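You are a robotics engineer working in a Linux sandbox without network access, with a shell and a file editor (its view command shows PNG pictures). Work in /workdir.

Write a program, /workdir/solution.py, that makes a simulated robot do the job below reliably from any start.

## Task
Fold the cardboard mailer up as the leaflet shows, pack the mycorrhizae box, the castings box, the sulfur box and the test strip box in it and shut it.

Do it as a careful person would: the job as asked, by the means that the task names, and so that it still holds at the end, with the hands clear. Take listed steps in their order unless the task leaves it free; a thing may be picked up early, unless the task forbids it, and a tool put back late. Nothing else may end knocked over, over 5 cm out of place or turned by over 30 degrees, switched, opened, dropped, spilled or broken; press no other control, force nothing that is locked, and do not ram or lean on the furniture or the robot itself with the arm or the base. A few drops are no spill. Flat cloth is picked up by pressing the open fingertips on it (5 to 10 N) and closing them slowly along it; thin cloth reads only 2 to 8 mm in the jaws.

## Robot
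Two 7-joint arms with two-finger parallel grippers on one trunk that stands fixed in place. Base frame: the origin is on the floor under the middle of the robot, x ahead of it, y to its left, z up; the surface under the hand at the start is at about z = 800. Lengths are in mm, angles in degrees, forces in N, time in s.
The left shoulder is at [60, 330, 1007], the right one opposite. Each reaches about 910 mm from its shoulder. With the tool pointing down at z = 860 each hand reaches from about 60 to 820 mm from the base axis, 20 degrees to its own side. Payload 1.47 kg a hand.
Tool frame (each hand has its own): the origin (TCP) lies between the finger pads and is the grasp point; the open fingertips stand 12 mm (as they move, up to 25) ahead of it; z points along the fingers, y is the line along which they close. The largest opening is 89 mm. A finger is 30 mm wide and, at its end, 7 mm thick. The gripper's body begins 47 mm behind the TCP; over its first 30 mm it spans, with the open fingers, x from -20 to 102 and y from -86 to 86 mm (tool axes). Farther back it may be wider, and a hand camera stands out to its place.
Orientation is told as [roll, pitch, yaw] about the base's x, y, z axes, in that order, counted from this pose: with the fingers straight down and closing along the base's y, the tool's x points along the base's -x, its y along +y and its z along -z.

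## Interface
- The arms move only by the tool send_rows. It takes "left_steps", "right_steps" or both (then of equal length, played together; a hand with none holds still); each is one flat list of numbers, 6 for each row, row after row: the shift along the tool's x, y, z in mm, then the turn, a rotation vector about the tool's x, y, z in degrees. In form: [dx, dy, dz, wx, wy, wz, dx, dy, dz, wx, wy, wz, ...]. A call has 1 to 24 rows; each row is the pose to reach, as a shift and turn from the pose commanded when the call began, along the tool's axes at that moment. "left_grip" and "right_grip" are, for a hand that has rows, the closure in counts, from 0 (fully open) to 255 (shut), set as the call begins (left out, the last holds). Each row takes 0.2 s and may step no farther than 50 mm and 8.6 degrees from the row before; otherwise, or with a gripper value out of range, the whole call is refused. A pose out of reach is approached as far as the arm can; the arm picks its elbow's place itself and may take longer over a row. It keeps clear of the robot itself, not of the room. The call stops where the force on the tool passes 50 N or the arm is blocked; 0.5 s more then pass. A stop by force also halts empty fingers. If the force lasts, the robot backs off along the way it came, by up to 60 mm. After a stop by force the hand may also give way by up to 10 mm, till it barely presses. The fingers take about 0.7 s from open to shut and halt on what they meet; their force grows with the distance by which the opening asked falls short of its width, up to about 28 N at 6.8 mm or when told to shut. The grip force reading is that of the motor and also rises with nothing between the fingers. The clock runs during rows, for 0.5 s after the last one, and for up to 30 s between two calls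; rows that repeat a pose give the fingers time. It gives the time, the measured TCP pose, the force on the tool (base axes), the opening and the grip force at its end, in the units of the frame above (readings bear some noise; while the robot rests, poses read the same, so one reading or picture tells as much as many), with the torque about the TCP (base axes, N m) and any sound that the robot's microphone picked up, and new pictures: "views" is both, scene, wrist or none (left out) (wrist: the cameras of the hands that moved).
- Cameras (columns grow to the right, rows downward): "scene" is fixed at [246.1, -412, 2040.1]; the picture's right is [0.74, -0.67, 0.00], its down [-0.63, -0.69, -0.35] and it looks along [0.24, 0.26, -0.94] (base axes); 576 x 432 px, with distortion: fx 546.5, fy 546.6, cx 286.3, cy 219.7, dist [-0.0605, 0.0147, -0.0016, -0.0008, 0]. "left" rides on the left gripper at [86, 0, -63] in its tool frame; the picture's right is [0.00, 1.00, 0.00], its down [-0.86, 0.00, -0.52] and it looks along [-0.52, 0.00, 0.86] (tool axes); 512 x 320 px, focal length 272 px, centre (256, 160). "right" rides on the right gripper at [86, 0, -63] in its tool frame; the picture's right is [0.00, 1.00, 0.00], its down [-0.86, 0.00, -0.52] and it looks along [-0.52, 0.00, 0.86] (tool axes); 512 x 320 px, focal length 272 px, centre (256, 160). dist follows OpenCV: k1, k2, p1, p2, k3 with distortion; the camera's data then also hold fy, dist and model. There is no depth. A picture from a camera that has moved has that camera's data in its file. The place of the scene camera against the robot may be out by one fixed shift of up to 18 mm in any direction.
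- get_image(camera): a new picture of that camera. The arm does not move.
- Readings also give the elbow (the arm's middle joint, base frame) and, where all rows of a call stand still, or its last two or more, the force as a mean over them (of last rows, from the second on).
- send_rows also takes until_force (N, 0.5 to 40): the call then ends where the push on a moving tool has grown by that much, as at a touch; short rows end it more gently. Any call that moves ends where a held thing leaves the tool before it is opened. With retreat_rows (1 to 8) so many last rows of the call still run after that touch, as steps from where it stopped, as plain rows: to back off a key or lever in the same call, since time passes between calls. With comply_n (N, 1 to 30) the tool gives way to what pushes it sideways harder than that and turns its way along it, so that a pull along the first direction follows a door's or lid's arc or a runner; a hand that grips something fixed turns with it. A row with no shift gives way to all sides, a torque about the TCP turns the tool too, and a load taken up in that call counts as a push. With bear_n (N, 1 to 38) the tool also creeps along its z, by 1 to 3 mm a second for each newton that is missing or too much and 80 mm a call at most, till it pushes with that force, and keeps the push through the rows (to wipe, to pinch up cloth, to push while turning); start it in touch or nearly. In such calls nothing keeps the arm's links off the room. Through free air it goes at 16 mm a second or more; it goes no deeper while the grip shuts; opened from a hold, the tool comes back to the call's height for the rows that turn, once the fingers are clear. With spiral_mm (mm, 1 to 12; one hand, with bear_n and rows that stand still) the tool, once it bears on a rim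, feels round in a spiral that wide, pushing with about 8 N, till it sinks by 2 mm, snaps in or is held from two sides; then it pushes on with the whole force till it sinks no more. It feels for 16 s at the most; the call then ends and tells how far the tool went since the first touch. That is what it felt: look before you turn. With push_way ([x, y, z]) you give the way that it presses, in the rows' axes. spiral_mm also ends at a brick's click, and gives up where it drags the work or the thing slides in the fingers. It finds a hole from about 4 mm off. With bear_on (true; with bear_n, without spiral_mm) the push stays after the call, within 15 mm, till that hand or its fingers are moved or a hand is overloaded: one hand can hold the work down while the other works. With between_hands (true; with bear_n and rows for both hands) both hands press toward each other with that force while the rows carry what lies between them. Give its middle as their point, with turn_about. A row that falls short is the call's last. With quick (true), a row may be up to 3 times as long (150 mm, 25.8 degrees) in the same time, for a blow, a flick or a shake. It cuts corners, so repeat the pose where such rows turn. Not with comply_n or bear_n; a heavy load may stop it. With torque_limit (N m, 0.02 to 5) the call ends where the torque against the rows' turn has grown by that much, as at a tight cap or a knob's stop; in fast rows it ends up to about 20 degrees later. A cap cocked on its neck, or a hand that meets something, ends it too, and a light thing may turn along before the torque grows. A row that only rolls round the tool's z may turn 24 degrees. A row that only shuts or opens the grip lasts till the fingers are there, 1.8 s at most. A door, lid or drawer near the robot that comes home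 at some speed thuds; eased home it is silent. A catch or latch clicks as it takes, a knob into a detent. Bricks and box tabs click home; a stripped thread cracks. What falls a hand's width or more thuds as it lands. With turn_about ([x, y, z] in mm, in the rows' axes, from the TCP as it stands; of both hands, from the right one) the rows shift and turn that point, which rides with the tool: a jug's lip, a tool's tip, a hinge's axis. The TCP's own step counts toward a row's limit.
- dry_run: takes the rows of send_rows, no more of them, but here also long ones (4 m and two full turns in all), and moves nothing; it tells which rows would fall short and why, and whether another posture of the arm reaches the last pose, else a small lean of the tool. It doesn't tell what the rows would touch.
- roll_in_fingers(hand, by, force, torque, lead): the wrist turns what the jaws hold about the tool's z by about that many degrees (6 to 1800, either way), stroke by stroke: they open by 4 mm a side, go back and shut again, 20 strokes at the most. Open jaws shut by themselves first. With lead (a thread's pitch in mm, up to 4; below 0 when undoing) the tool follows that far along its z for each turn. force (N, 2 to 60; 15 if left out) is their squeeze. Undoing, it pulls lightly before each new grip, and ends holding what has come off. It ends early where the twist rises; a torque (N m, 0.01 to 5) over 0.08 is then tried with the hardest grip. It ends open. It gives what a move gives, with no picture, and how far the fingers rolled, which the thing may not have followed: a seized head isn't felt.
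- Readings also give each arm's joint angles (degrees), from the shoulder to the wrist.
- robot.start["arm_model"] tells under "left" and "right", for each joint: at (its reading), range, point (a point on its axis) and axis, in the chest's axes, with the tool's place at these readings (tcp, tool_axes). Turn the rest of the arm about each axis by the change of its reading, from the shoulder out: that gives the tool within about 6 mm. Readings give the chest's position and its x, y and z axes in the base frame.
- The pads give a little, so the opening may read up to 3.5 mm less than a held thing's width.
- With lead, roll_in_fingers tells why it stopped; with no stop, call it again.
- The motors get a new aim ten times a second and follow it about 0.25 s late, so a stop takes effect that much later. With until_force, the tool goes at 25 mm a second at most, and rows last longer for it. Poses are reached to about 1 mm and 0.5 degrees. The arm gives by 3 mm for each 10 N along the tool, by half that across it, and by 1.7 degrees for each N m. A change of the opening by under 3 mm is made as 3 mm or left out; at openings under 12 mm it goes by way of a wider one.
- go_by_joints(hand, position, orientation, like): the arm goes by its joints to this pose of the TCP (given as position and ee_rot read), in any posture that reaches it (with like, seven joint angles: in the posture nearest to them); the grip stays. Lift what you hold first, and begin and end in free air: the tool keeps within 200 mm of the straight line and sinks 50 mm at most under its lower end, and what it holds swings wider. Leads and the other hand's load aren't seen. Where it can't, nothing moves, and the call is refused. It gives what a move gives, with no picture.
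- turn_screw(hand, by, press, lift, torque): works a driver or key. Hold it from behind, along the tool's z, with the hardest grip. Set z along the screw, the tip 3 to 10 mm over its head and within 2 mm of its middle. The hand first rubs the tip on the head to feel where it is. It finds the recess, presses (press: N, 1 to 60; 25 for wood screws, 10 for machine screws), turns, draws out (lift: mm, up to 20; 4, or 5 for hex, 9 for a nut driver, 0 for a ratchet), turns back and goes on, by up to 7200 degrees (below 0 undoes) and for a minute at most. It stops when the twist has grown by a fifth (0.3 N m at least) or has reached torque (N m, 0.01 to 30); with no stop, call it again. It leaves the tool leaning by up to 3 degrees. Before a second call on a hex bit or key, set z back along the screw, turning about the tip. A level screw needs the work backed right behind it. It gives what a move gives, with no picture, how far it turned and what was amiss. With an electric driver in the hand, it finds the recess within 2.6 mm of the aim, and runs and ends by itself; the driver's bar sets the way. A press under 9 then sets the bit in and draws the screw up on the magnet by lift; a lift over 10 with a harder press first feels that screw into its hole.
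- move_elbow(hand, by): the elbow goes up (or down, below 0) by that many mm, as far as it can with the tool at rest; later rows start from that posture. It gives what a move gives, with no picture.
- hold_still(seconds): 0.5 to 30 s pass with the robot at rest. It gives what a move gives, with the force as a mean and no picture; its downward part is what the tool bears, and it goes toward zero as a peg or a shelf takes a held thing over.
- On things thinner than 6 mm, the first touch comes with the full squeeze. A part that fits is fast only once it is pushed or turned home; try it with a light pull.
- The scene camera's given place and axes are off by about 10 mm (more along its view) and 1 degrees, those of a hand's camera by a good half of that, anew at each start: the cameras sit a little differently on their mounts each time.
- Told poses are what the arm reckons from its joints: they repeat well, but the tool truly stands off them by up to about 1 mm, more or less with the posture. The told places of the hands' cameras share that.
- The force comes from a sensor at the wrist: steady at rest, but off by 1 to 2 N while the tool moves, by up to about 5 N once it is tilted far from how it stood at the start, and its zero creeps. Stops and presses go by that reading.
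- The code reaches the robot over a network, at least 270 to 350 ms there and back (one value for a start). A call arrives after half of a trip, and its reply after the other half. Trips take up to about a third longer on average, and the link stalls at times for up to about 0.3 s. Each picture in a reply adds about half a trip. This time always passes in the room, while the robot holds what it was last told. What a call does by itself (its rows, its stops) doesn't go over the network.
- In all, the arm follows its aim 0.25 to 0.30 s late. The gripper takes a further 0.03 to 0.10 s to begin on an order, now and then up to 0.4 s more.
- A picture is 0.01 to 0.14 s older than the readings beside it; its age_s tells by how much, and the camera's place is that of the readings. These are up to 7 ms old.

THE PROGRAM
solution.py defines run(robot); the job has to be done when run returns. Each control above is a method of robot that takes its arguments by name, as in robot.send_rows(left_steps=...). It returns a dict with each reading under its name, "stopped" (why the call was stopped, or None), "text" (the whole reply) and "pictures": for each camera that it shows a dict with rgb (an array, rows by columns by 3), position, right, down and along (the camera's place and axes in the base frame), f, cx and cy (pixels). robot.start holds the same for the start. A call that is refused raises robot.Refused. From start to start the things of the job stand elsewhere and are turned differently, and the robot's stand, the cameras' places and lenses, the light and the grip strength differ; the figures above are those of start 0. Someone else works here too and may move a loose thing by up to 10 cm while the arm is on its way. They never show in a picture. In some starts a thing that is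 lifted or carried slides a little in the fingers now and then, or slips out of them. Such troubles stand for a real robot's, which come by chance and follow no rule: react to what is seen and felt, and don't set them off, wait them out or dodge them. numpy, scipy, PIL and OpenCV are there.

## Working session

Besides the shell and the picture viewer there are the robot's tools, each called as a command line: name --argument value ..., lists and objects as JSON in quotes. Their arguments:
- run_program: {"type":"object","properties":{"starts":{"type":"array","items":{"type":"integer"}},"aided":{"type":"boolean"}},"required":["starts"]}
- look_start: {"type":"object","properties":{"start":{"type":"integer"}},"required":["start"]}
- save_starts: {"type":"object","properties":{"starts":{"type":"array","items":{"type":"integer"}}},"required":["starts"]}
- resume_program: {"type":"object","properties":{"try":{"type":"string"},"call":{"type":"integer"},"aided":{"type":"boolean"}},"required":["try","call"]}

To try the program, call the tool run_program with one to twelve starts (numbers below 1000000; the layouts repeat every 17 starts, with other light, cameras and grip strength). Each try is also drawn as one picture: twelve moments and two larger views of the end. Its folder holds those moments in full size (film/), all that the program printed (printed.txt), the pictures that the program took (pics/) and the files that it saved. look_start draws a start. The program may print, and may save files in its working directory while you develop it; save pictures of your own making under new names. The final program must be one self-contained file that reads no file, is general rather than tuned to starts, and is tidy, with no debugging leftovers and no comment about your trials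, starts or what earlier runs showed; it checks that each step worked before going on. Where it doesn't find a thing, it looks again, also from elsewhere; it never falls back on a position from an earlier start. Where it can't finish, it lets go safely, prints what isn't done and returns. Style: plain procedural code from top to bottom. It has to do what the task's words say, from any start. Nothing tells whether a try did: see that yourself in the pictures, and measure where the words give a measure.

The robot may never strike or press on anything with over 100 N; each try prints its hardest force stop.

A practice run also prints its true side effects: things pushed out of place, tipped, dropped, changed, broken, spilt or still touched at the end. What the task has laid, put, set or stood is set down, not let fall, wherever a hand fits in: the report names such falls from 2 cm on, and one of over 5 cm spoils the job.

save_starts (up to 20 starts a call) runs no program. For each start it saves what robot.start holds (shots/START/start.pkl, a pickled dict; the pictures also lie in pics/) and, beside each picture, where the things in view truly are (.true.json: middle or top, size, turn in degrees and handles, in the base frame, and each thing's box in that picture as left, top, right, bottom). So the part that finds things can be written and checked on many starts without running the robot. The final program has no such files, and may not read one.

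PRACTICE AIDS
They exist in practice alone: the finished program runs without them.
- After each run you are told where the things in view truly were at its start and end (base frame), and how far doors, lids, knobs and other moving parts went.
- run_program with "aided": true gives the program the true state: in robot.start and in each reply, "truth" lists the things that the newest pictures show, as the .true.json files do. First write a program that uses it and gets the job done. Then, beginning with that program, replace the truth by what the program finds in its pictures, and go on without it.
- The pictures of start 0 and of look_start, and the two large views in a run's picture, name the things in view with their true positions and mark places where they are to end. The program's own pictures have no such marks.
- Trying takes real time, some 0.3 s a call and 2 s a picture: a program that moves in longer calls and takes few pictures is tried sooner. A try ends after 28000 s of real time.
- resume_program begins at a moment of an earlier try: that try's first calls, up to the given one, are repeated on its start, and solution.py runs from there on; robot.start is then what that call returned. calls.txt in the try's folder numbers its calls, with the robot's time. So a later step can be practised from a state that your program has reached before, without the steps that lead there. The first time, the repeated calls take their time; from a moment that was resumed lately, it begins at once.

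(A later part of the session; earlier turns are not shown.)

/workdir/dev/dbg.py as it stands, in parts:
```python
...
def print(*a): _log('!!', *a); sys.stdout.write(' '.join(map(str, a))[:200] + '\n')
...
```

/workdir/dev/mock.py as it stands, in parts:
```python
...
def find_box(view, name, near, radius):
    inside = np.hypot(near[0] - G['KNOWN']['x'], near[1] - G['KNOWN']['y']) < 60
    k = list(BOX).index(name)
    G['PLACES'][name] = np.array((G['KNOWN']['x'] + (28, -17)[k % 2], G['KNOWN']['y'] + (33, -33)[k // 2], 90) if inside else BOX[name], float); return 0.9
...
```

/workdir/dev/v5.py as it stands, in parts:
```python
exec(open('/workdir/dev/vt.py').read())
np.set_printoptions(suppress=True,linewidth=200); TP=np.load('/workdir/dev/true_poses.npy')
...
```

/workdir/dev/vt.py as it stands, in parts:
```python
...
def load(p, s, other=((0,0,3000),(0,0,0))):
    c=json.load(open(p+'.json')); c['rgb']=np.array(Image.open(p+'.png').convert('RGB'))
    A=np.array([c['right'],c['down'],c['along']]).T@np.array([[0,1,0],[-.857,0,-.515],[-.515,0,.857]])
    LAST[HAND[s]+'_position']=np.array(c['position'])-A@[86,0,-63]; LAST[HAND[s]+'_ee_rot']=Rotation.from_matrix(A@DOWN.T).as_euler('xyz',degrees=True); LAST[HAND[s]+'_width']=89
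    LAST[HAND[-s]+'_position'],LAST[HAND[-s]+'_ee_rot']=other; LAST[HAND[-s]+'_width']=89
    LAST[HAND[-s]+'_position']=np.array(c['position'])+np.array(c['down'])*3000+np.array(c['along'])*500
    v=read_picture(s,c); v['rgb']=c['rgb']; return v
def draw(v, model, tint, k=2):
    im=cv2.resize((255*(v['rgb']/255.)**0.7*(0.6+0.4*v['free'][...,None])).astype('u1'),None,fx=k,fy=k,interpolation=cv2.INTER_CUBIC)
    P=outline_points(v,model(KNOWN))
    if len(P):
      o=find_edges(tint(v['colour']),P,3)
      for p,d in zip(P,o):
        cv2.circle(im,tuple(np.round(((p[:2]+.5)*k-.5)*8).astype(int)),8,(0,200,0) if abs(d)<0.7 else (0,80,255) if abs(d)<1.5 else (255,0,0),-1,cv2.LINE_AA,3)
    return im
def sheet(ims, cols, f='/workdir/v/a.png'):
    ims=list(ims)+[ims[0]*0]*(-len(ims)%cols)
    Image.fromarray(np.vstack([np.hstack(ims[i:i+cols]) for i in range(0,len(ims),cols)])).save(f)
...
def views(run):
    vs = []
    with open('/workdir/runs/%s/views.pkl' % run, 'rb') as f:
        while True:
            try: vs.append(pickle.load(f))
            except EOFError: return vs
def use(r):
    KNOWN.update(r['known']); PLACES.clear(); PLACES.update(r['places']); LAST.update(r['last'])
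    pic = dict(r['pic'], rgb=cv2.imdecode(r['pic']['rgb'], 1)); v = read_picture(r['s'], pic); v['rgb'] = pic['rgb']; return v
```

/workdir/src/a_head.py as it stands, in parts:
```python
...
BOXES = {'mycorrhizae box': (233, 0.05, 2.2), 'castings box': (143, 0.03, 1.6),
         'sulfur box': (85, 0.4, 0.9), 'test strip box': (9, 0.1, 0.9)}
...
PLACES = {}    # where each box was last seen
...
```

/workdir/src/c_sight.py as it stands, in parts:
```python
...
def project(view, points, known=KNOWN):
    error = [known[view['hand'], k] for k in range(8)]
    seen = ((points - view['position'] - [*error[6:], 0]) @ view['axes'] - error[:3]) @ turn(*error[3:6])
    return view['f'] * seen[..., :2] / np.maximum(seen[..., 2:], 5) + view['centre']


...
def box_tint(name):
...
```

View /workdir/v/s23.png

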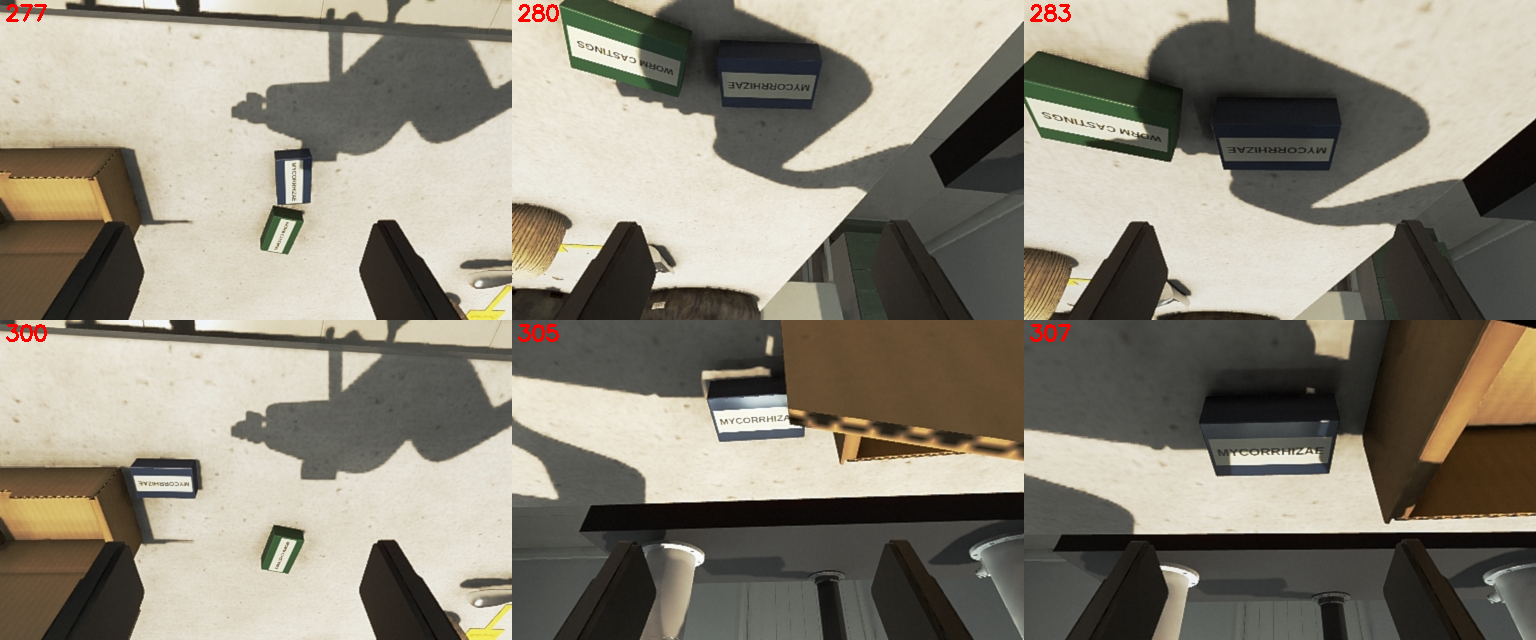

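```bash
cd /workdir && ls runs | tail -40 | tr '\n' ' '; echo; grep -l "slipped" runs/*/printed.txt; grep -H "held thing" runs/0[67]*/log.txt | cut -c1-260; for f in runs/076_*; do echo $f; cat $f/printed.txt; done
```

```text
060_start9 061_start9 062_start9 063_start1 064_start1 064_start16 064_start7 065_start16 066_start16 067_start1 067_start16 067_start3 067_start7 068_start1 068_start16 068_start3 068_start7 069_start12 069_start16 069_start3 069_start5 070_start12 071_start12 072_start12 073_start12 074_start0 074_start11 074_start16 074_start7 074_start8 074_start9 075_start0 076_start18 076_start19 076_start21 076_start23 076_start27 076_start30 076_start31 076_start32 
runs/074_start16/printed.txt
runs/074_start9/printed.txt
runs/076_start23/printed.txt
runs/063_start1/log.txt:38 lift:233 R(84,-10,42) w70 NOTE stopped in row 4 (right hand): the held thing left the tool; the commanded pose is now the measured one
runs/063_start1/log.txt:46 lift:233 R(21,0.2,47) w70 NOTE stopped in row 4 (right hand): the held thing left the tool; the commanded pose is now the measured one
runs/063_start1/log.txt:64 lift:233 R(-26,-0.4,49) w71 NOTE stopped in row 4 (right hand): the held thing left the tool; the commanded pose is now the measured one
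runs/063_start1/log.txt:75 lift:233 R(-1.1,-168,31) w69 NOTE stopped in row 3 (right hand): the held thing left the tool; the commanded pose is now the measured one
runs/064_start1/log.txt:41 lift:234 R(84,-10,36) w70 NOTE stopped in row 3 (right hand): the held thing left the tool; the commanded pose is now the measured one
runs/064_start1/log.txt:49 lift:234 R(24,0,53) w71 NOTE stopped in row 4 (right hand): the held thing left the tool; the commanded pose is now the measured one
runs/064_start1/log.txt:67 lift:234 R(-26,0,49) w71 NOTE stopped in row 4 (right hand): the held thing left the tool; the commanded pose is now the measured one
runs/064_start1/log.txt:78 lift:234 R(-1.2,-168,32) w72 NOTE stopped in row 3 (right hand): the held thing left the tool; the commanded pose is now the measured one
runs/064_start16/log.txt:41 lift:234 L(84,11,41) w71 NOTE stopped in row 4 (left hand): the held thing left the tool; the commanded pose is now the measured one
runs/064_start7/log.txt:41 lift:234 R(86,-11,40) w70 NOTE stopped in row 4 (right hand): the held thing left the tool; the commanded pose is now the measured one
runs/064_start7/log.txt:49 lift:234 R(19,-0.3,42) w70 NOTE stopped in row 4 (right hand): the held thing left the tool; the commanded pose is now the measured one
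runs/064_start7/log.txt:67 lift:234 R(-27,-2.2,55) w70 NOTE stopped in row 4 (right hand): the held thing left the tool; the commanded pose is now the measured one
runs/064_start7/log.txt:78 lift:234 R(-2.8,-169,32) F(-0.9,0.5,0.1) w70 NOTE stopped in row 3 (right hand): the held thing left the tool; the commanded pose is now the measured one
runs/064_start7/log.txt:180 lock_side:760 R(26,-80,21) F(-0.2,0.9,0.6) w15 lbe=90 NOTE stopped in row 3 (right hand): the held thing left the tool; the commanded pose is now the measured one
runs/065_start16/log.txt:3 swing:223 L(-37,100,5.1) F(-0.3,1.4,4.8) w72 J[-22, 52, 66, 98, -45, 80, 32] WANTED [72, -32, -33, 118, -17, 90, -137] F=22 lw=0 rw=0 @[529, 94, 1, 0] NOTE stopped (left hand): the held thing left the tool; the commanded pose is now 
runs/068_start1/log.txt:37 lift:241 R(86,-11,41) w71 NOTE stopped in row 4 (right hand): the held thing left the tool; the commanded pose is now the measured one
runs/068_start1/log.txt:46 lift:241 R(14,-0.3,47) w70 NOTE stopped in row 4 (right hand): the held thing left the tool; the commanded pose is now the measured one
runs/068_start1/log.txt:60 lift:241 R(-25,-1.7,49) w70 NOTE stopped in row 4 (right hand): the held thing left the tool; the commanded pose is now the measured one
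runs/068_start1/log.txt:72 lift:241 R(-0.3,-173,44) w71 NOTE stopped in row 3 (right hand): the held thing left the tool; the commanded pose is now the measured one
runs/068_start16/log.txt:37 lift:241 L(86,11,45) w71 NOTE stopped in row 4 (left hand): the held thing left the tool; the commanded pose is now the measured one
runs/068_start16/log.txt:46 lift:241 L(13,2.3,47) w71 NOTE stopped in row 4 (left hand): the held thing left the tool; the commanded pose is now the measured one
runs/068_start16/log.txt:60 lift:241 R(-27,-2.0,48) w71 NOTE stopped in row 4 (right hand): the held thing left the tool; the commanded pose is now the measured one
runs/068_start16/log.txt:71 lift:241 R(-1.8,-174,47) w71 NOTE stopped in row 4 (right hand): the held thing left the tool; the commanded pose is now the measured one
runs/068_start16/log.txt:227 press_tab_home:787 R(26,-82,23) w12 rwg=-1 rrim=58 rlin=118 NOTE stopped in row 4 (right hand): the held thing left the tool; the commanded pose is now the measured one
runs/068_start16/log.txt:350 press_tab_home:787 R(26,-83,23) F(-1.1,0.7,0.8) w13 rw=90 rrim=53 rlin=122 NOTE stopped in row 4 (right hand): the held thing left the tool; the commanded pose is now the measured one
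runs/068_start3/log.txt:37 lift:241 R(85,-12,41) w71 NOTE stopped in row 4 (right hand): the held thing left the tool; the commanded pose is now the measured one
runs/068_start3/log.txt:46 lift:241 R(15,-0.7,53) w71 @[518, -99, 1, 7] NOTE stopped in row 4 (right hand): the held thing left the tool; the commanded pose is now the measured one
runs/068_start3/log.txt:84 lift:241 R(16,-0.9,53) w70 NOTE stopped in row 4 (right hand): the held thing left the tool; the commanded pose is now the measured one
runs/068_start3/log.txt:98 lift:241 R(-27,0.2,55) w70 @[561, -101, -10, 10] NOTE stopped in row 4 (right hand): the held thing left the tool; the commanded pose is now the measured one
runs/068_start3/log.txt:109 lift:241 R(-0.4,-176,53) w72 NOTE stopped in row 4 (right hand): the held thing left the tool; the commanded pose is now the measured one
runs/068_start3/log.txt:135 lift:241 R(-28,-0.4,48) w71 NOTE stopped in row 4 (right hand): the held thing left the tool; the commanded pose is now the measured one
runs/068_start3/log.txt:147 lift:241 R(-1.6,-171,41) w71 NOTE stopped in row 3 (right hand): the held thing left the tool; the commanded pose is now the measured one
runs/068_start3/log.txt:173 lift:241 R(-28,0.4,55) w69 NOTE stopped in row 4 (right hand): the held thing left the tool; the commanded pose is now the measured one
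runs/068_start3/log.txt:185 lift:241 R(-0.6,-178,53) w71 NOTE stopped in row 4 (right hand): the held thing left the tool; the commanded pose is now the measured one
runs/068_start3/log.txt:211 lift:241 R(-27,-2.2,47) w70 NOTE stopped in row 4 (right hand): the held thing left the tool; the commanded pose is now the measured one
runs/068_start3/log.txt:222 lift:241 R(-1.3,-173,47) w71 NOTE stopped in row 4 (right hand): the held thing left the tool; the commanded pose is now the measured one
runs/068_start7/log.txt:36 lift:241 R(86,-12,46) w71 NOTE stopped in row 4 (right hand): the held thing left the tool; the commanded pose is now the measured one
runs/068_start7/log.txt:45 lift:241 R(15,-1.0,52) w71 NOTE stopped in row 4 (right hand): the held thing left the tool; the commanded pose is now the measured one
runs/068_start7/log.txt:59 lift:241 R(-27,-0.7,55) w71 NOTE stopped in row 4 (right hand): the held thing left the tool; the commanded pose is now the measured one
runs/068_start7/log.txt:70 lift:241 R(-2.8,-169,32) w71 NOTE stopped in row 3 (right hand): the held thing left the tool; the commanded pose is now the measured one
runs/068_start7/log.txt:225 press_tab_home:787 R(27,-82,24) F(0.1,0,1.0) w12 rw=90 rrim=70 rlin=107 NOTE stopped in row 4 (right hand): the held thing left the tool; the commanded pose is now the measured one
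runs/069_start12/log.txt:37 lift:255 L(87,12,46) w71 NOTE stopped in row 4 (left hand): the held thing left the tool; the commanded pose is now the measured one
runs/069_start12/log.txt:46 lift:255 L(15,0,54) w71 NOTE stopped in row 4 (left hand): the held thing left the tool; the commanded pose is now the measured one
runs/069_start12/log.txt:61 lift:255 R(-28,-0.7,55) w71 NOTE stopped in row 4 (right hand): the held thing left the tool; the commanded pose is now the measured one
runs/069_start12/log.txt:73 lift:255 R(-1.5,-175,46) w71 NOTE stopped in row 4 (right hand): the held thing left the tool; the commanded pose is now the measured one
runs/069_start16/log.txt:37 lift:255 L(86,11,46) w71 NOTE stopped in row 4 (left hand): the held thing left the tool; the commanded pose is now the measured one
runs/069_start16/log.txt:46 lift:255 L(15,0.3,53) w71 NOTE stopped in row 4 (left hand): the held thing left the tool; the commanded pose is now the measured one
runs/069_start16/log.txt:61 lift:255 R(-30,0.8,48) w71 NOTE stopped in row 4 (right hand): the held thing left the tool; the commanded pose is now the measured one
runs/069_start16/log.txt:72 lift:255 R(-1.0,-173,41) w71 NOTE stopped in row 3 (right hand): the held thing left the tool; the commanded pose is now the measured one
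runs/069_start16/log.txt:377 shut_lid:1018 R(-20,-5.2,118) F(-0.8,-1.2,3.8) w49 LID=21 TUCK=79 @[515, 114, 0, 0] NOTE stopped in row 14 (right hand): the held thing left the tool; the commanded pose is now the measured one
runs/069_start16/log.txt:382 shut_lid:1022 R(-66,0.1,66) F(-2.0,-0.9,2.4) w71 B=91 LID=68 TUCK=45 @[513, 117, 0, 0] NOTE stopped in row 8 (right hand): the held thing left the tool; the commanded pose is now the measured one
runs/069_start3/log.txt:37 lift:255 R(84,-10,41) w70 NOTE stopped in row 4 (right hand): the held thing left the tool; the commanded pose is now the measured one
runs/069_start3/log.txt:46 lift:255 R(14,-0.7,47) w71 @[519, -101, 1, 13] NOTE stopped in row 4 (right hand): the held thing left the tool; the commanded pose is now the measured one
runs/069_start3/log.txt:62 lift:255 L(-29,3.0,53) w70 NOTE stopped in row 4 (left hand): the held thing left the tool; the commanded pose is now the measured one
runs/069_start3/log.txt:73 lift:255 L(-1.5,175,47) w70 NOTE stopped in row 4 (left hand): the held thing left the tool; the commanded pose is now the measured one
runs/069_start5/log.txt:37 lift:255 L(85,11,40) w70 NOTE stopped in row 4 (left hand): the held thing left the tool; the commanded pose is now the measured one
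runs/069_start5/log.txt:46 lift:255 L(9.4,-0.6,39) F(1.4,-0.3,0.1) w72 NOTE stopped in row 3 (left hand): the held thing left the tool; the commanded pose is now the measured one
runs/069_start5/log.txt:61 lift:255 [l (2.1,-1.6,3.5)] R(-26,-0.3,44) w72 NOTE stopped in row 3 (right hand): the held thing left the tool; the commanded pose is now the measured one
runs/069_start5/log.txt:72 lift:255 R(-1.1,-175,46) w71 NOTE stopped in row 4 (right hand): the held thing left the tool; the commanded pose is now the measured one
runs/074_start0/log.txt:37 lift:258 R(86,-11,41) w70 NOTE stopped in row 4 (right hand): the held thing left the tool; the commanded pose is now the measured one
runs/074_start0/log.txt:46 lift:258 R(12,-1.2,47) w70 NOTE stopped in row 4 (right hand): the held thing left the tool; the commanded pose is now the measured one
runs/074_start0/log.txt:61 lift:258 L(-27,1.1,48) w71 NOTE stopped in row 4 (left hand): the held thing left the tool; the commanded pose is now the measured one
runs/074_start0/log.txt:72 lift:258 L(-0.9,176,52) w70 NOTE stopped in row 4 (left hand): the held thing left the tool; the commanded pose is now the measured one
runs/074_start11/log.txt:36 lift:258 R(85,-10,46) w71 NOTE stopped in row 4 (right hand): the held thing left the tool; the commanded pose is now the measured one
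runs/074_start11/log.txt:45 lift:258 R(14,-0.3,52) w70 NOTE stopped in row 4 (right hand): the held thing left the tool; the commanded pose is now the measured one
runs/074_start11/log.txt:60 lift:258 L(-26,1.6,50) F(0.3,-0.9,0.8) w70 NOTE stopped in row 4 (left hand): the held thing left the tool; the commanded pose is now the measured one
runs/074_start11/log.txt:71 lift:258 L(-0.7,174,46) w70 NOTE stopped in row 4 (left hand): the held thing left the tool; the commanded pose is now the measured one
runs/074_start16/log.txt:38 lift:258 L(86,11,46) w71 NOTE stopped in row 4 (left hand): the held thing left the tool; the commanded pose is now the measured one
runs/074_start16/log.txt:47 lift:258 L(16,1.3,52) w71 @[524, 95, -1, 24] NOTE stopped in row 4 (left hand): the held thing left the tool; the commanded pose is now the measured one
runs/074_start16/log.txt:62 lift:258 R(-30,1.3,49) w71 NOTE stopped in row 4 (right hand): the held thing left the tool; the commanded pose is now the measured one
runs/074_start16/log.txt:73 lift:258 R(-2.3,-173,47) w71 NOTE stopped in row 4 (right hand): the held thing left the tool; the commanded pose is now the measured one
runs/074_start16/log.txt:268 pack_box:922 L(-41,123,81) w56 NOTE stopped in row 7 (left hand): the held thing left the tool; the commanded pose is now the measured one
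runs/074_start16/log.txt:410 shut_lid:1027 R(-62,-26,106) w69 LID=52 TUCK=46 @[503, 97, 2, 0] NOTE stopped in row 5 (right hand): the held thing left the tool; the commanded pose is now the measured one
runs/074_start7/log.txt:36 lift:258 R(84,-11,40) w71 NOTE stopped in row 4 (right hand): the held thing left the tool; the commanded pose is now the measured one
runs/074_start7/log.txt:45 lift:258 R(14,-0.5,53) w71 NOTE stopped in row 4 (right hand): the held thing left the tool; the commanded pose is now the measured one
runs/074_start7/log.txt:60 lift:258 L(-27,0.2,48) w71 NOTE stopped in row 4 (left hand): the held thing left the tool; the commanded pose is now the measured one
runs/074_start7/log.txt:71 lift:258 L(-2.3,170,35) w70 NOTE stopped in row 3 (left hand): the held thing left the tool; the commanded pose is now the measured one
runs/074_start8/log.txt:38 lift:258 L(85,11,40) w71 NOTE stopped in row 4 (left hand): the held thing left the tool; the commanded pose is now the measured one
runs/074_start8/log.txt:47 lift:258 L(14,1.5,52) w71 NOTE stopped in row 4 (left hand): the held thing left the tool; the commanded pose is now the measured one
runs/074_start8/log.txt:62 lift:258 R(-30,-0.2,55) w71 NOTE stopped in row 4 (right hand): the held thing left the tool; the commanded pose is now the measured one
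runs/074_start8/log.txt:73 lift:258 R(-1.5,-172,41) w70 NOTE stopped in row 3 (right hand): the held thing left the tool; the commanded pose is now the measured one
runs/074_start9/log.txt:36 lift:258 L(84,12,36) w71 NOTE stopped in row 3 (left hand): the held thing left the tool; the commanded pose is now the measured one
runs/074_start9/log.txt:45 lift:258 L(12,0.6,47) w71 @[519, 31, 1, 3] NOTE stopped in row 4 (left hand): the held thing left the tool; the commanded pose is now the measured one
runs/074_start9/log.txt:60 lift:258 R(-29,-1.1,48) w71 NOTE stopped in row 4 (right hand): the held thing left the tool; the commanded pose is now the measured one
runs/074_start9/log.txt:71 lift:258 R(-1.1,-170,36) w71 NOTE stopped in row 3 (right hand): the held thing left the tool; the commanded pose is now the measured one
runs/074_start9/log.txt:267 pick_box:906 L(-59,260,39) w57 NOTE stopped in row 13 (left hand): the held thing left the tool; the commanded pose is now the measured one
runs/076_start18
The mailer is folded, packed and shut.
runs/076_start19
Could not raise the back wall: a move was stopped: stopped in row 20 (right hand): the arm was blocked; the commanded pose is now the measured one
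Could not pack the sulfur box: it has been moved
The mailer is folded, packed and shut.
runs/076_start21
The mailer is folded, packed and shut.
runs/076_start23
Could not pack the mycorrhizae box: it has slipped out of the jaws
Could not pack the mycorrhizae box: it is not where it was
Could not pack the mycorrhizae box: it is not where it was
Could not pack the mycorrhizae box: it is not where it was
Not done: pack the mycorrhizae box; pack the castings box; pack the sulfur box; pack the test strip box; fold the left wing; fold the right wing; fold the tuck flap; shut the lid
runs/076_start27
The mailer is folded, packed and shut.
runs/076_start30
The mailer is folded, packed and shut.
runs/076_start31
The mailer is folded, packed and shut.
runs/076_start32
Could not pack the castings box: it has been moved
The mailer is folded, packed and shut.
```

```bash
cd /workdir && cat pl.sh dev/vt.py dev/reach.py dev/clear.py dev/mock.py; ./pl.sh 074_start16 '.' 200 | sed -n '/pack the myc/,/pack the sulf/p'
```

```text
#!/bin/sh
d=$(ls -d /workdir/runs/$1* | tail -1); echo $d; cut -c1-${3:-200} $d/log.txt | grep -E "${2:-.}"
import json, pickle, sys, time, glob
from PIL import Image
exec(open('/workdir/src/a_head.py').read()); exec(open('/workdir/src/b_motion.py').read()); exec(open('/workdir/src/c_sight.py').read())
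def load(p, s, other=((0,0,3000),(0,0,0))):
    c=json.load(open(p+'.json')); c['rgb']=np.array(Image.open(p+'.png').convert('RGB'))
    A=np.array([c['right'],c['down'],c['along']]).T@np.array([[0,1,0],[-.857,0,-.515],[-.515,0,.857]])
    LAST[HAND[s]+'_position']=np.array(c['position'])-A@[86,0,-63]; LAST[HAND[s]+'_ee_rot']=Rotation.from_matrix(A@DOWN.T).as_euler('xyz',degrees=True); LAST[HAND[s]+'_width']=89
    LAST[HAND[-s]+'_position'],LAST[HAND[-s]+'_ee_rot']=other; LAST[HAND[-s]+'_width']=89
    LAST[HAND[-s]+'_position']=np.array(c['position'])+np.array(c['down'])*3000+np.array(c['along'])*500
    v=read_picture(s,c); v['rgb']=c['rgb']; return v
def draw(v, model, tint, k=2):
    im=cv2.resize((255*(v['rgb']/255.)**0.7*(0.6+0.4*v['free'][...,None])).astype('u1'),None,fx=k,fy=k,interpolation=cv2.INTER_CUBIC)
    P=outline_points(v,model(KNOWN))
    if len(P):
      o=find_edges(tint(v['colour']),P,3)
      for p,d in zip(P,o):
        cv2.circle(im,tuple(np.round(((p[:2]+.5)*k-.5)*8).astype(int)),8,(0,200,0) if abs(d)<0.7 else (0,80,255) if abs(d)<1.5 else (255,0,0),-1,cv2.LINE_AA,3)
    return im
def sheet(ims, cols, f='/workdir/v/a.png'):
    ims=list(ims)+[ims[0]*0]*(-len(ims)%cols)
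    Image.fromarray(np.vstack([np.hstack(ims[i:i+cols]) for i in range(0,len(ims),cols)])).save(f)
def rect(v,lim,s,z=3,grid=10):
    u=np.arange(lim[0],lim[1],1/s); w=np.arange(lim[3],lim[2],-1/s); U,V=np.meshgrid(u,w)
    P=np.stack([U,V,U*0+z],-1)@turn(0,0,KNOWN['yaw']).T+[KNOWN['x'],KNOWN['y'],800]
    im=cv2.remap(v['rgb'],project(v,P).astype('f4'),None,cv2.INTER_CUBIC); im=(255*(im/255.)**0.6).astype('u1')
    for n,(_,_,_,o) in PANELS.items():
        cv2.polylines(im,[np.round((np.array(o)-[lim[0],lim[3]])*[s,-s]*8).astype('i4')],True,(255,0,0),1,cv2.LINE_AA,3)
    return im
def views(run):
    vs = []
    with open('/workdir/runs/%s/views.pkl' % run, 'rb') as f:
        while True:
            try: vs.append(pickle.load(f))
            except EOFError: return vs
def use(r):
    KNOWN.update(r['known']); PLACES.clear(); PLACES.update(r['places']); LAST.update(r['last'])
    pic = dict(r['pic'], rgb=cv2.imdecode(r['pic']['rgb'], 1)); v = read_picture(r['s'], pic); v['rgb'] = pic['rgb']; return v
"""Reach margins of every row, for several mailer places."""
import pickle, sys, os, numpy as np, inspect
from scipy.spatial.transform import Rotation as Rot
src = open('/workdir/dev/mock.py').read().split("r = Robot()")[0]
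exec(src)
worst = {}
def margin(h, p, R):
    S = np.array([60, 330 if h == 'left' else -330, 1007.]); c = p - 247 * R[:, 2]; d = S - c
    a = d @ R[:, 2]; r = np.linalg.norm(d - a * R[:, 2])
    return 648.7 - np.hypot(a, r - 76)
def who():
    names = [f.function + ':%d' % f.lineno for f in inspect.stack(0)[2:] if f.filename == 'solution.py' and f.function not in ('move', 'send', 'go', 'call', 'swing', 'carry_out', 'run', 'main') and not f.function.startswith(('_', '<'))]
    return names[0] + '<' + names[-1].split(':')[0]
def note(h, p, R):
    m = margin(h, p, R)
    if m < 25:
        k = who(); worst[k] = min(worst.get(k, (99,)), (round(m), h, place))
class R2(Robot):
    def send_rows(s, **kw):
        for h in ('left', 'right'):
            if h + '_steps' in kw:
                R = Rot.from_euler('xyz', s.r[h + '_ee_rot'], degrees=True).as_matrix() @ D
                rows = np.array(kw[h + '_steps']).reshape(-1, 6)
                poses = [(np.array(s.r[h + '_position']) + R @ r[:3], R @ Rot.from_rotvec(r[3:], degrees=True).as_matrix()) for r in rows]
                note(h, *min(poses, key=lambda q: margin(h, *q)))
        return Robot.send_rows(s, **kw)
    def go_by_joints(s, hand, position, orientation, like):
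        note(hand, np.array(position), Rot.from_euler('xyz', orientation, degrees=True).as_matrix() @ D)
        return Robot.go_by_joints(s, hand, position, orientation, like)
for place in eval(sys.argv[1]):
    x0, y0, y1, yaw = place
    def survey(robot):
        G['KNOWN'].update(dict.fromkeys(G['PANELS'], 0.0)); G['KNOWN'].update(x=x0, y=y0, yaw=0); G['PLACES'].clear()
        BOX.update({'mycorrhizae box': (450, y1 + 260, 5), 'castings box': (600, y1 + 280, -10), 'sulfur box': (450, y1 - 260, 20), 'test strip box': (600, y1 - 280, 0)})
        G['PLACES'].update({k: np.array(v, float) for k, v in BOX.items()})
    def locate(*a):
        G['KNOWN']['yaw'] = yaw; return True
    G['survey'] = survey; G[pre + 'locate'] = locate
    G['posture'] = lambda *a: [0] * 7
    G['run'](R2())
for k, v in sorted(worst.items(), key=lambda e: e[1]): print(k, v)
"""Clearance of the right wrist from the spray bottle, and reach margins."""
import sys
s = open('/workdir/dev/reach.py').read().split("for place in eval")
exec(s[0])
near = {}
def note(h, p, R):
    m = margin(h, p, R); k = None
    if m < 25:
        k = who(); worst[k] = min(worst.get(k, (99,)), (round(m), h, place))
    if h == 'right':
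        pts = [(p + R @ [0, 0, -d], 48) for d in range(60, 260, 20)] + [(p + R @ [x, y, -62], 18) for x, y in ((88, 0), (0, 70), (0, -70))]
        c = min(np.hypot(max(0, np.hypot(q[0] - bx, q[1] - (place[2] - 457)) - 35), max(0, q[2] - 1025)) - r for q, r in pts for bx in (620, 670, 720))
        if c < 70:
            k = k or who(); near[k] = min(near.get(k, (99,)), (round(c), place))
exec("for place in eval" + s[1])
print('bottle'); 
for k, v in sorted(near.items(), key=lambda e: e[1]): print(k, v)
"""Smoke test: runs solution.py on a robot that follows its rows exactly, with sight stubbed."""
import pickle, sys, os, numpy as np, traceback
from scipy.spatial.transform import Rotation as Rot
os.makedirs('/tmp/mock', exist_ok=True); os.chdir('/tmp/mock')
G = {'__name__': 'sol'}; exec(compile(open('/workdir/solution.py').read(), 'solution.py', 'exec'), G)
D = np.diag([-1., 1, -1])
class Robot:
    class Refused(Exception): pass
    def __init__(s):
        s.start = pickle.load(open('/workdir/shots/0/start.pkl', 'rb')); s.r = {k: v for k, v in s.start.items() if k not in ('arm_model', 'pictures')}; s.n = 0; s.ask = {}
    def reply(s, dt):
        s.n += 1; s.r['t'] += dt + 0.85; s.r['stopped'] = None; s.r['text'] = 'heard: click' if s.n % 7 == 0 else ''
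        return dict(s.r, pictures={})
    def send_rows(s, **kw):
        for h in ('left', 'right'):
            if h + '_steps' not in kw: continue
            rows = np.array(kw[h + '_steps']).reshape(-1, 6); assert 1 <= len(rows) <= 24
            prev = np.zeros(6)
            for r in rows:
                assert np.linalg.norm(r[:3] - prev[:3]) <= 50 and np.degrees((Rot.from_rotvec(prev[3:], degrees=True).inv() * Rot.from_rotvec(r[3:], degrees=True)).magnitude()) <= 8.6
                prev = r
            R = Rot.from_euler('xyz', s.r[h + '_ee_rot'], degrees=True).as_matrix() @ D
            s.r[h + '_position'] = (np.array(s.r[h + '_position']) + R @ prev[:3]).tolist()
            s.r[h + '_ee_rot'] = Rot.from_matrix(R @ Rot.from_rotvec(prev[3:], degrees=True).as_matrix() @ D).as_euler('xyz', degrees=True).tolist()
            if h + '_grip' in kw:
                assert 0 <= kw[h + '_grip'] <= 255
                w = float(np.interp(kw[h + '_grip'], G['COUNTS'][::-1], G['OPENINGS'][::-1])); s.r[h + '_width'] = 61 if 56 < w < 58 else max(w, 3)
        return s.reply(0.2 * len(rows))
    def go_by_joints(s, hand, position, orientation, like):
        s.r[hand + '_position'] = position; s.r[hand + '_ee_rot'] = orientation; s.r[hand + '_joint angles'] = like; return s.reply(3)
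    def hold_still(s, seconds): return s.reply(seconds)
    def get_image(s, camera): return {'text': '', 'stopped': None, 'pictures': {camera: s.start['pictures'][camera]}}
BOX = {'mycorrhizae box': (450, 260, 5), 'castings box': (570, 200, -10), 'sulfur box': (450, -260, 20), 'test strip box': (580, -280, 0)}
def find_box(view, name, near, radius):
    inside = np.hypot(near[0] - G['KNOWN']['x'], near[1] - G['KNOWN']['y']) < 60
    k = list(BOX).index(name)
    G['PLACES'][name] = np.array((G['KNOWN']['x'] + (28, -17)[k % 2], G['KNOWN']['y'] + (33, -33)[k // 2], 90) if inside else BOX[name], float); return 0.9
missed = {}
def require(c, why):
    if not c: missed[why] = missed.get(why, 0) + 1
pre = '_' if '_locate' in G else ''
G.update({pre + 'locate': lambda *a: True, 'search': lambda *a: 1, pre + 'fit': lambda *a: 1, pre + 'find_box': find_box, 'require': require, 'catch_edge': lambda *a: None})
r = Robot(); G['run'](r); print('calls', r.n, 't %.0f' % r.r['t'], missed)
if os.path.exists('log.txt') and pre: os.system("grep -A30 '^Traceback' log.txt; grep '^!!' log.txt")
== pack the mycorrhizae box t=586
238 seek_box:867 L(-111,229,183) w88
239 seek_box:868
   BOX myco 0.57 at (2.2,281) err (1.8,1.0,5.0) z 810.0 tilt 0
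240 seek_box:869 L(-49,211,182) w88
241 pick_box:896 L(1.5,278,123) w88
242 pick_box:899
   BOX myco 0.78 at (0.3,281) err (-0.1,0.2,0.5) z 810.0 tilt 0
243 pick_box:901 L(0.5,277,74) w88
244 pick_box:899
   BOX myco 0.68 at (-0.1,281) err (-0.5,0.4,0.6) z 810.0 tilt 0
245 pick_box:901 L(-0.8,280,44) w75
246 pick_box:902 L(-0.5,280,17) w75
247 pick_box:904 L(0,281,13) F(-1.9,-0.2,3.6) w61
248 pick_box:906 L(-58,260,44) w61
249 pack_box:922 L(16,24,85) w61
250 pack_box:924 L(28,34,29) w61
251 ease_off:772 L(28,34,29) w61
252 ease_off:773 L(28,34,30) w66 @[514, 98, 3, 0]
253 pack_box:926 L(12,26,120) w66
254 lies_inside:855 L(-15,22,163) w88
255 lies_inside:856
256 lies_inside:857 L(-50,207,183) w88
   SEEN True 0.99 err (-0.1,-0.7,0.2) 
   BOX myco 0.68 at (28,33) err (0.7,-0.3,-2.2) z 813.0 tilt 0
== pack the castings box t=624
257 seek_box:867 L(-110,230,183) w88
258 seek_box:868
   BOX cast 0.95 at (104,267) err (0.5,-0.4,1.8) z 810.0 tilt 0
259 seek_box:869 L(-51,211,183) w88
260 pick_box:896 L(105,267,120) w88
261 pick_box:899
   BOX cast 0.99 at (104,267) err (0.4,-0.5,0.1) z 810.0 tilt 0
262 pick_box:901 L(102,265,70) w88
263 pick_box:899
   BOX cast 0.99 at (104,267) err (0.5,-0.6,0.4) z 810.0 tilt 0
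264 pick_box:901 L(104,265,40) w76
265 pick_box:902 L(103,267,13) w76
266 pick_box:904 L(105,267,11) F(0.4,1.4,2.8) w61
267 pick_box:906 L(-58,260,41) w61
268 pack_box:922 L(-41,123,81) w56 NOTE stopped in row 7 (left hand): the held thing left the tool; the commanded pose is now the measured one
269 pack_box:922 L(-17,25,80) w56
!! Could not pack the castings box: it has slipped out of the jaws
270 ease_off:772 R(-51,-212,169) w24
271 ease_off:773 R(-51,-212,170) w36
272 withdraw:1044 R(-80,-261,169) w36
273 swing:247 R(-50,-210,170) w36 J[121, -25, -82, 112, -26, 73, -136]
274 ease_off:772 L(-17,24,80) w56
275 ease_off:773 L(-17,24,84) w69
276 lift:258 L(-29,25,193) w69
277 withdraw:1044 L(-79,260,176) w69
278 swing:247 L(-50,210,176) w69 J[62, -26, -50, 128, -21, 71, -155]
279 seek_box:867 L(-110,229,183) w89
280 seek_box:868
   BOX cast 0.98 at (-50,171) err (0.3,-0.2,0.0) z 810.0 tilt 0
281 seek_box:869 L(-50,211,184) w89
282 pick_box:896 L(-57,259,140) w89
283 pick_box:896 L(-49,171,121) F(-0.9,0.4,0.4) w89
284 pick_box:899
   BOX cast 0.67 at (-51,171) err (-0.5,0,-0.1) z 810.0 tilt 0
285 pick_box:901 L(-50,171,71) w89
286 pick_box:899
   BOX cast 0.87 at (-50,171) err (0,0.1,0.3) z 810.0 tilt 0
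287 pick_box:901 L(-50,172,39) w75
288 pick_box:902 L(-50,170,13) w75
289 pick_box:904 L(-50,170,10) F(0,0.9,1.6) w61
290 pick_box:906 L(-58,261,41) w61
291 pick_box:906 L(-58,260,41) w61
292 pack_box:922 L(-17,24,81) w61
293 pack_box:924 L(-18,33,26) w61
294 ease_off:772 L(-18,33,26) w61
295 ease_off:773 L(-18,33,27) w66
296 pack_box:926 L(-33,24,117) w66
297 lies_inside:855 L(-15,20,163) w88
298 lies_inside:856
299 lies_inside:857 L(-50,211,182) w88
   SEEN True 0.98 err (-0.3,-0.3,-0.1) 
   BOX cast 0.66 at (-14,33) err (3.8,0,4.7) z 813.0 tilt 0
== pack the sulfur box t=705
```

```bash
cd /workdir && cat > /tmp/t1.py <<'E'
exec(open('/workdir/dev/vt.py').read())
name='mycorrhizae box'
ims=[]
for f,rad in (('300',230),('305',130),('307',30)):
    v=load('runs/076_start23/pics/%s_left'%f,1)
    near=PLACES.get(name,(v['position'][0]+150,v['position'][1]))
    q=find_box(v,name,near,rad); print(f,q,PLACES.get(name),v['position'])
    t=box_tint(name)(v['colour'])
    ims.append(np.vstack([draw(v,box_solids,box_tint(name),1),np.repeat((np.clip(t*3,0,1)*255).astype('u1')[...,None],3,2)]))
sheet(ims,3)
E
python3 /tmp/t1.py
```

```text
300 0.48333333333333334 [467.61285817 118.90212423  87.99732715] [ 303.1  210.5 1058.9]
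305 0.4387755102040816 [464.74973011 128.30650208 -88.1241751 ] [579.7 117.3 965.8]
307 0.2440944881889764 [458.59663009 126.26497476 -75.06792856] [557.8 124.6 915.7]
```

View /workdir/v/a.png

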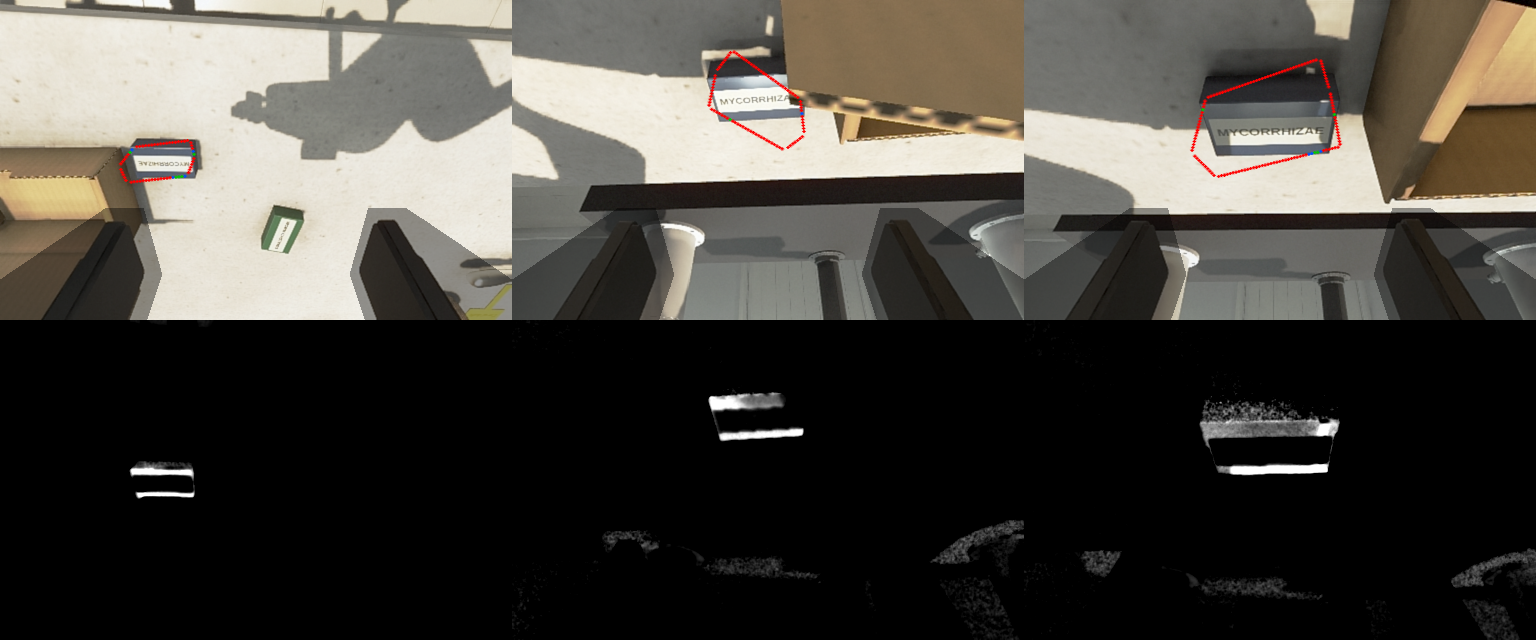

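```bash
cd /workdir && ls dev; ls runs/*/views.pkl | wc -l; nproc; cat > dev/boxeval.py <<'E'
"""Box finding against the truth, over the stored views."""
import os; os.environ['OMP_NUM_THREADS'] = '1'; os.environ['OPENBLAS_NUM_THREADS'] = '1'
exec(open('/workdir/dev/vt.py').read())
cv2.setNumThreads(1)
if len(sys.argv) > 1: exec(open(sys.argv[1]).read())
from multiprocessing import Pool
def one(run):
    out = []
    for r in views(run):
        who = [w for w in r['who'] if w in ('pick_box', 'seek_box', 'lies_inside', 'survey')]
        if not who or not r['box'] or who[-1] == 'survey': continue
        v = use(r)
        for name, t in r['box'].items():
            c = np.array(t[:3]); p = project(v, c[None])[0]
            if not (50 < p[0] < 460 and 25 < p[1] < 210) or (c - v['position']) @ v['axes'][:, 2] < 20 or t[4] > 3: continue
            if 'x' in r['true'] and abs(c[2] - 813) < 1.5 and who[-1] != 'lies_inside': continue
            if who[-1] == 'pick_box' and abs(p[0] - 256) > 40: continue
            PLACES.pop(name, None)
            q = find_box(v, name, c[:2] + [5, -4], 30); P = PLACES.get(name, np.full(3, 999))
            out.append((run, r['n'], who[-1], name, q, np.linalg.norm(P[:2] - c[:2]), abs((P[2] - t[3] + 90) % 180 - 90)))
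    return out
runs = [p.split('/')[-2] for p in sorted(glob.glob('/workdir/runs/*/views.pkl'))]
with Pool(4) as pool: res = sum(pool.map(one, runs), [])
for who in ('seek_box', 'pick_box', 'lies_inside'):
    for name in BOXES:
        a = np.array([x[4:] for x in res if x[2] == who and x[3] == name])
        if len(a): print(who, name[:4], len(a), 'share min/10/50', np.round(np.percentile(a[:, 0], [0, 10, 50]), 2), 'pos 50/90/max', np.round(np.percentile(a[:, 1], [50, 90, 100]), 1), 'yaw', np.round(np.percentile(a[:, 2], [50, 90, 100]), 1))
for x in sorted(res, key=lambda x: -x[5])[:8]: print(x[:4], np.round(x[4:], 2))
E
time python3 dev/boxeval.py
```

```text
base.py
c1.py
c2.py
clear.py
dbg.py
e1.py
e2.py
e3.py
ed.py
exp.py
f1.py
f2.py
f3.py
f4.py
final_v1.py
geo_fit.py
gm.py
k1.py
k2.py
lg.py
m9.py
m9b.py
mock.py
model.py
mont.py
prim.py
r1.py
reach.py
rect.py
t1.py
top.py
true_poses.npy
v1.py
v2.py
v3.py
v4.py
v5.py
vt.py
19
2
seek_box myco 15 share min/10/50 [0.29 0.55 0.69] pos 50/90/max [1.6 3.5 8.8] yaw [ 2.1  5.7 13.8]
seek_box cast 4 share min/10/50 [1. 1. 1.] pos 50/90/max [1.  1.3 1.3] yaw [0.2 0.5 0.5]
seek_box sulf 11 share min/10/50 [0.76 0.76 0.95] pos 50/90/max [1.4 1.7 2.9] yaw [0.8 1.4 1.5]
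pick_box myco 26 share min/10/50 [0.39 0.51 0.66] pos 50/90/max [0.8 2.  9. ] yaw [0.3 1.2 2.2]
pick_box cast 26 share min/10/50 [0.65 0.75 0.92] pos 50/90/max [0.7 1.4 1.9] yaw [0.4 0.7 1. ]
pick_box sulf 20 share min/10/50 [0.52 0.58 0.69] pos 50/90/max [0.9 1.3 1.4] yaw [0.4 0.9 1.3]
pick_box test 20 share min/10/50 [0.7  0.94 1.  ] pos 50/90/max [0.9 1.2 1.3] yaw [0.2 0.5 0.7]
lies_inside myco 40 share min/10/50 [0.44 0.55 0.72] pos 50/90/max [ 3.8  6.6 10. ] yaw [ 1.2  3.  12.5]
lies_inside cast 30 share min/10/50 [0.33 0.58 0.75] pos 50/90/max [ 3.8  7.1 14.5] yaw [ 1.7  7.2 29.1]
lies_inside sulf 20 share min/10/50 [0.66 0.76 0.81] pos 50/90/max [3.1 4.5 4.9] yaw [0.8 1.3 2.6]
lies_inside test 10 share min/10/50 [0.59 0.67 0.77] pos 50/90/max [2.6 3.5 4. ] yaw [1.2 2.4 3.2]
('069_start5', 316, 'lies_inside', 'castings box') [ 0.33 14.52 29.09]
('069_start5', 278, 'lies_inside', 'mycorrhizae box') [ 0.44 10.    3.31]
('069_start12', 296, 'lies_inside', 'mycorrhizae box') [0.55 9.51 2.92]
('074_start9', 333, 'lies_inside', 'castings box') [0.59 9.49 4.26]
('074_start9', 314, 'lies_inside', 'castings box') [0.58 9.06 6.93]
('069_start5', 246, 'pick_box', 'mycorrhizae box') [0.39 9.   0.55]
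('074_start11', 237, 'seek_box', 'mycorrhizae box') [ 0.29  8.78 13.76]
('074_start9', 314, 'lies_inside', 'mycorrhizae box') [0.66 7.43 0.43]
real	0m7.364s
user	0m11.799s
sys	0m0.551s
```

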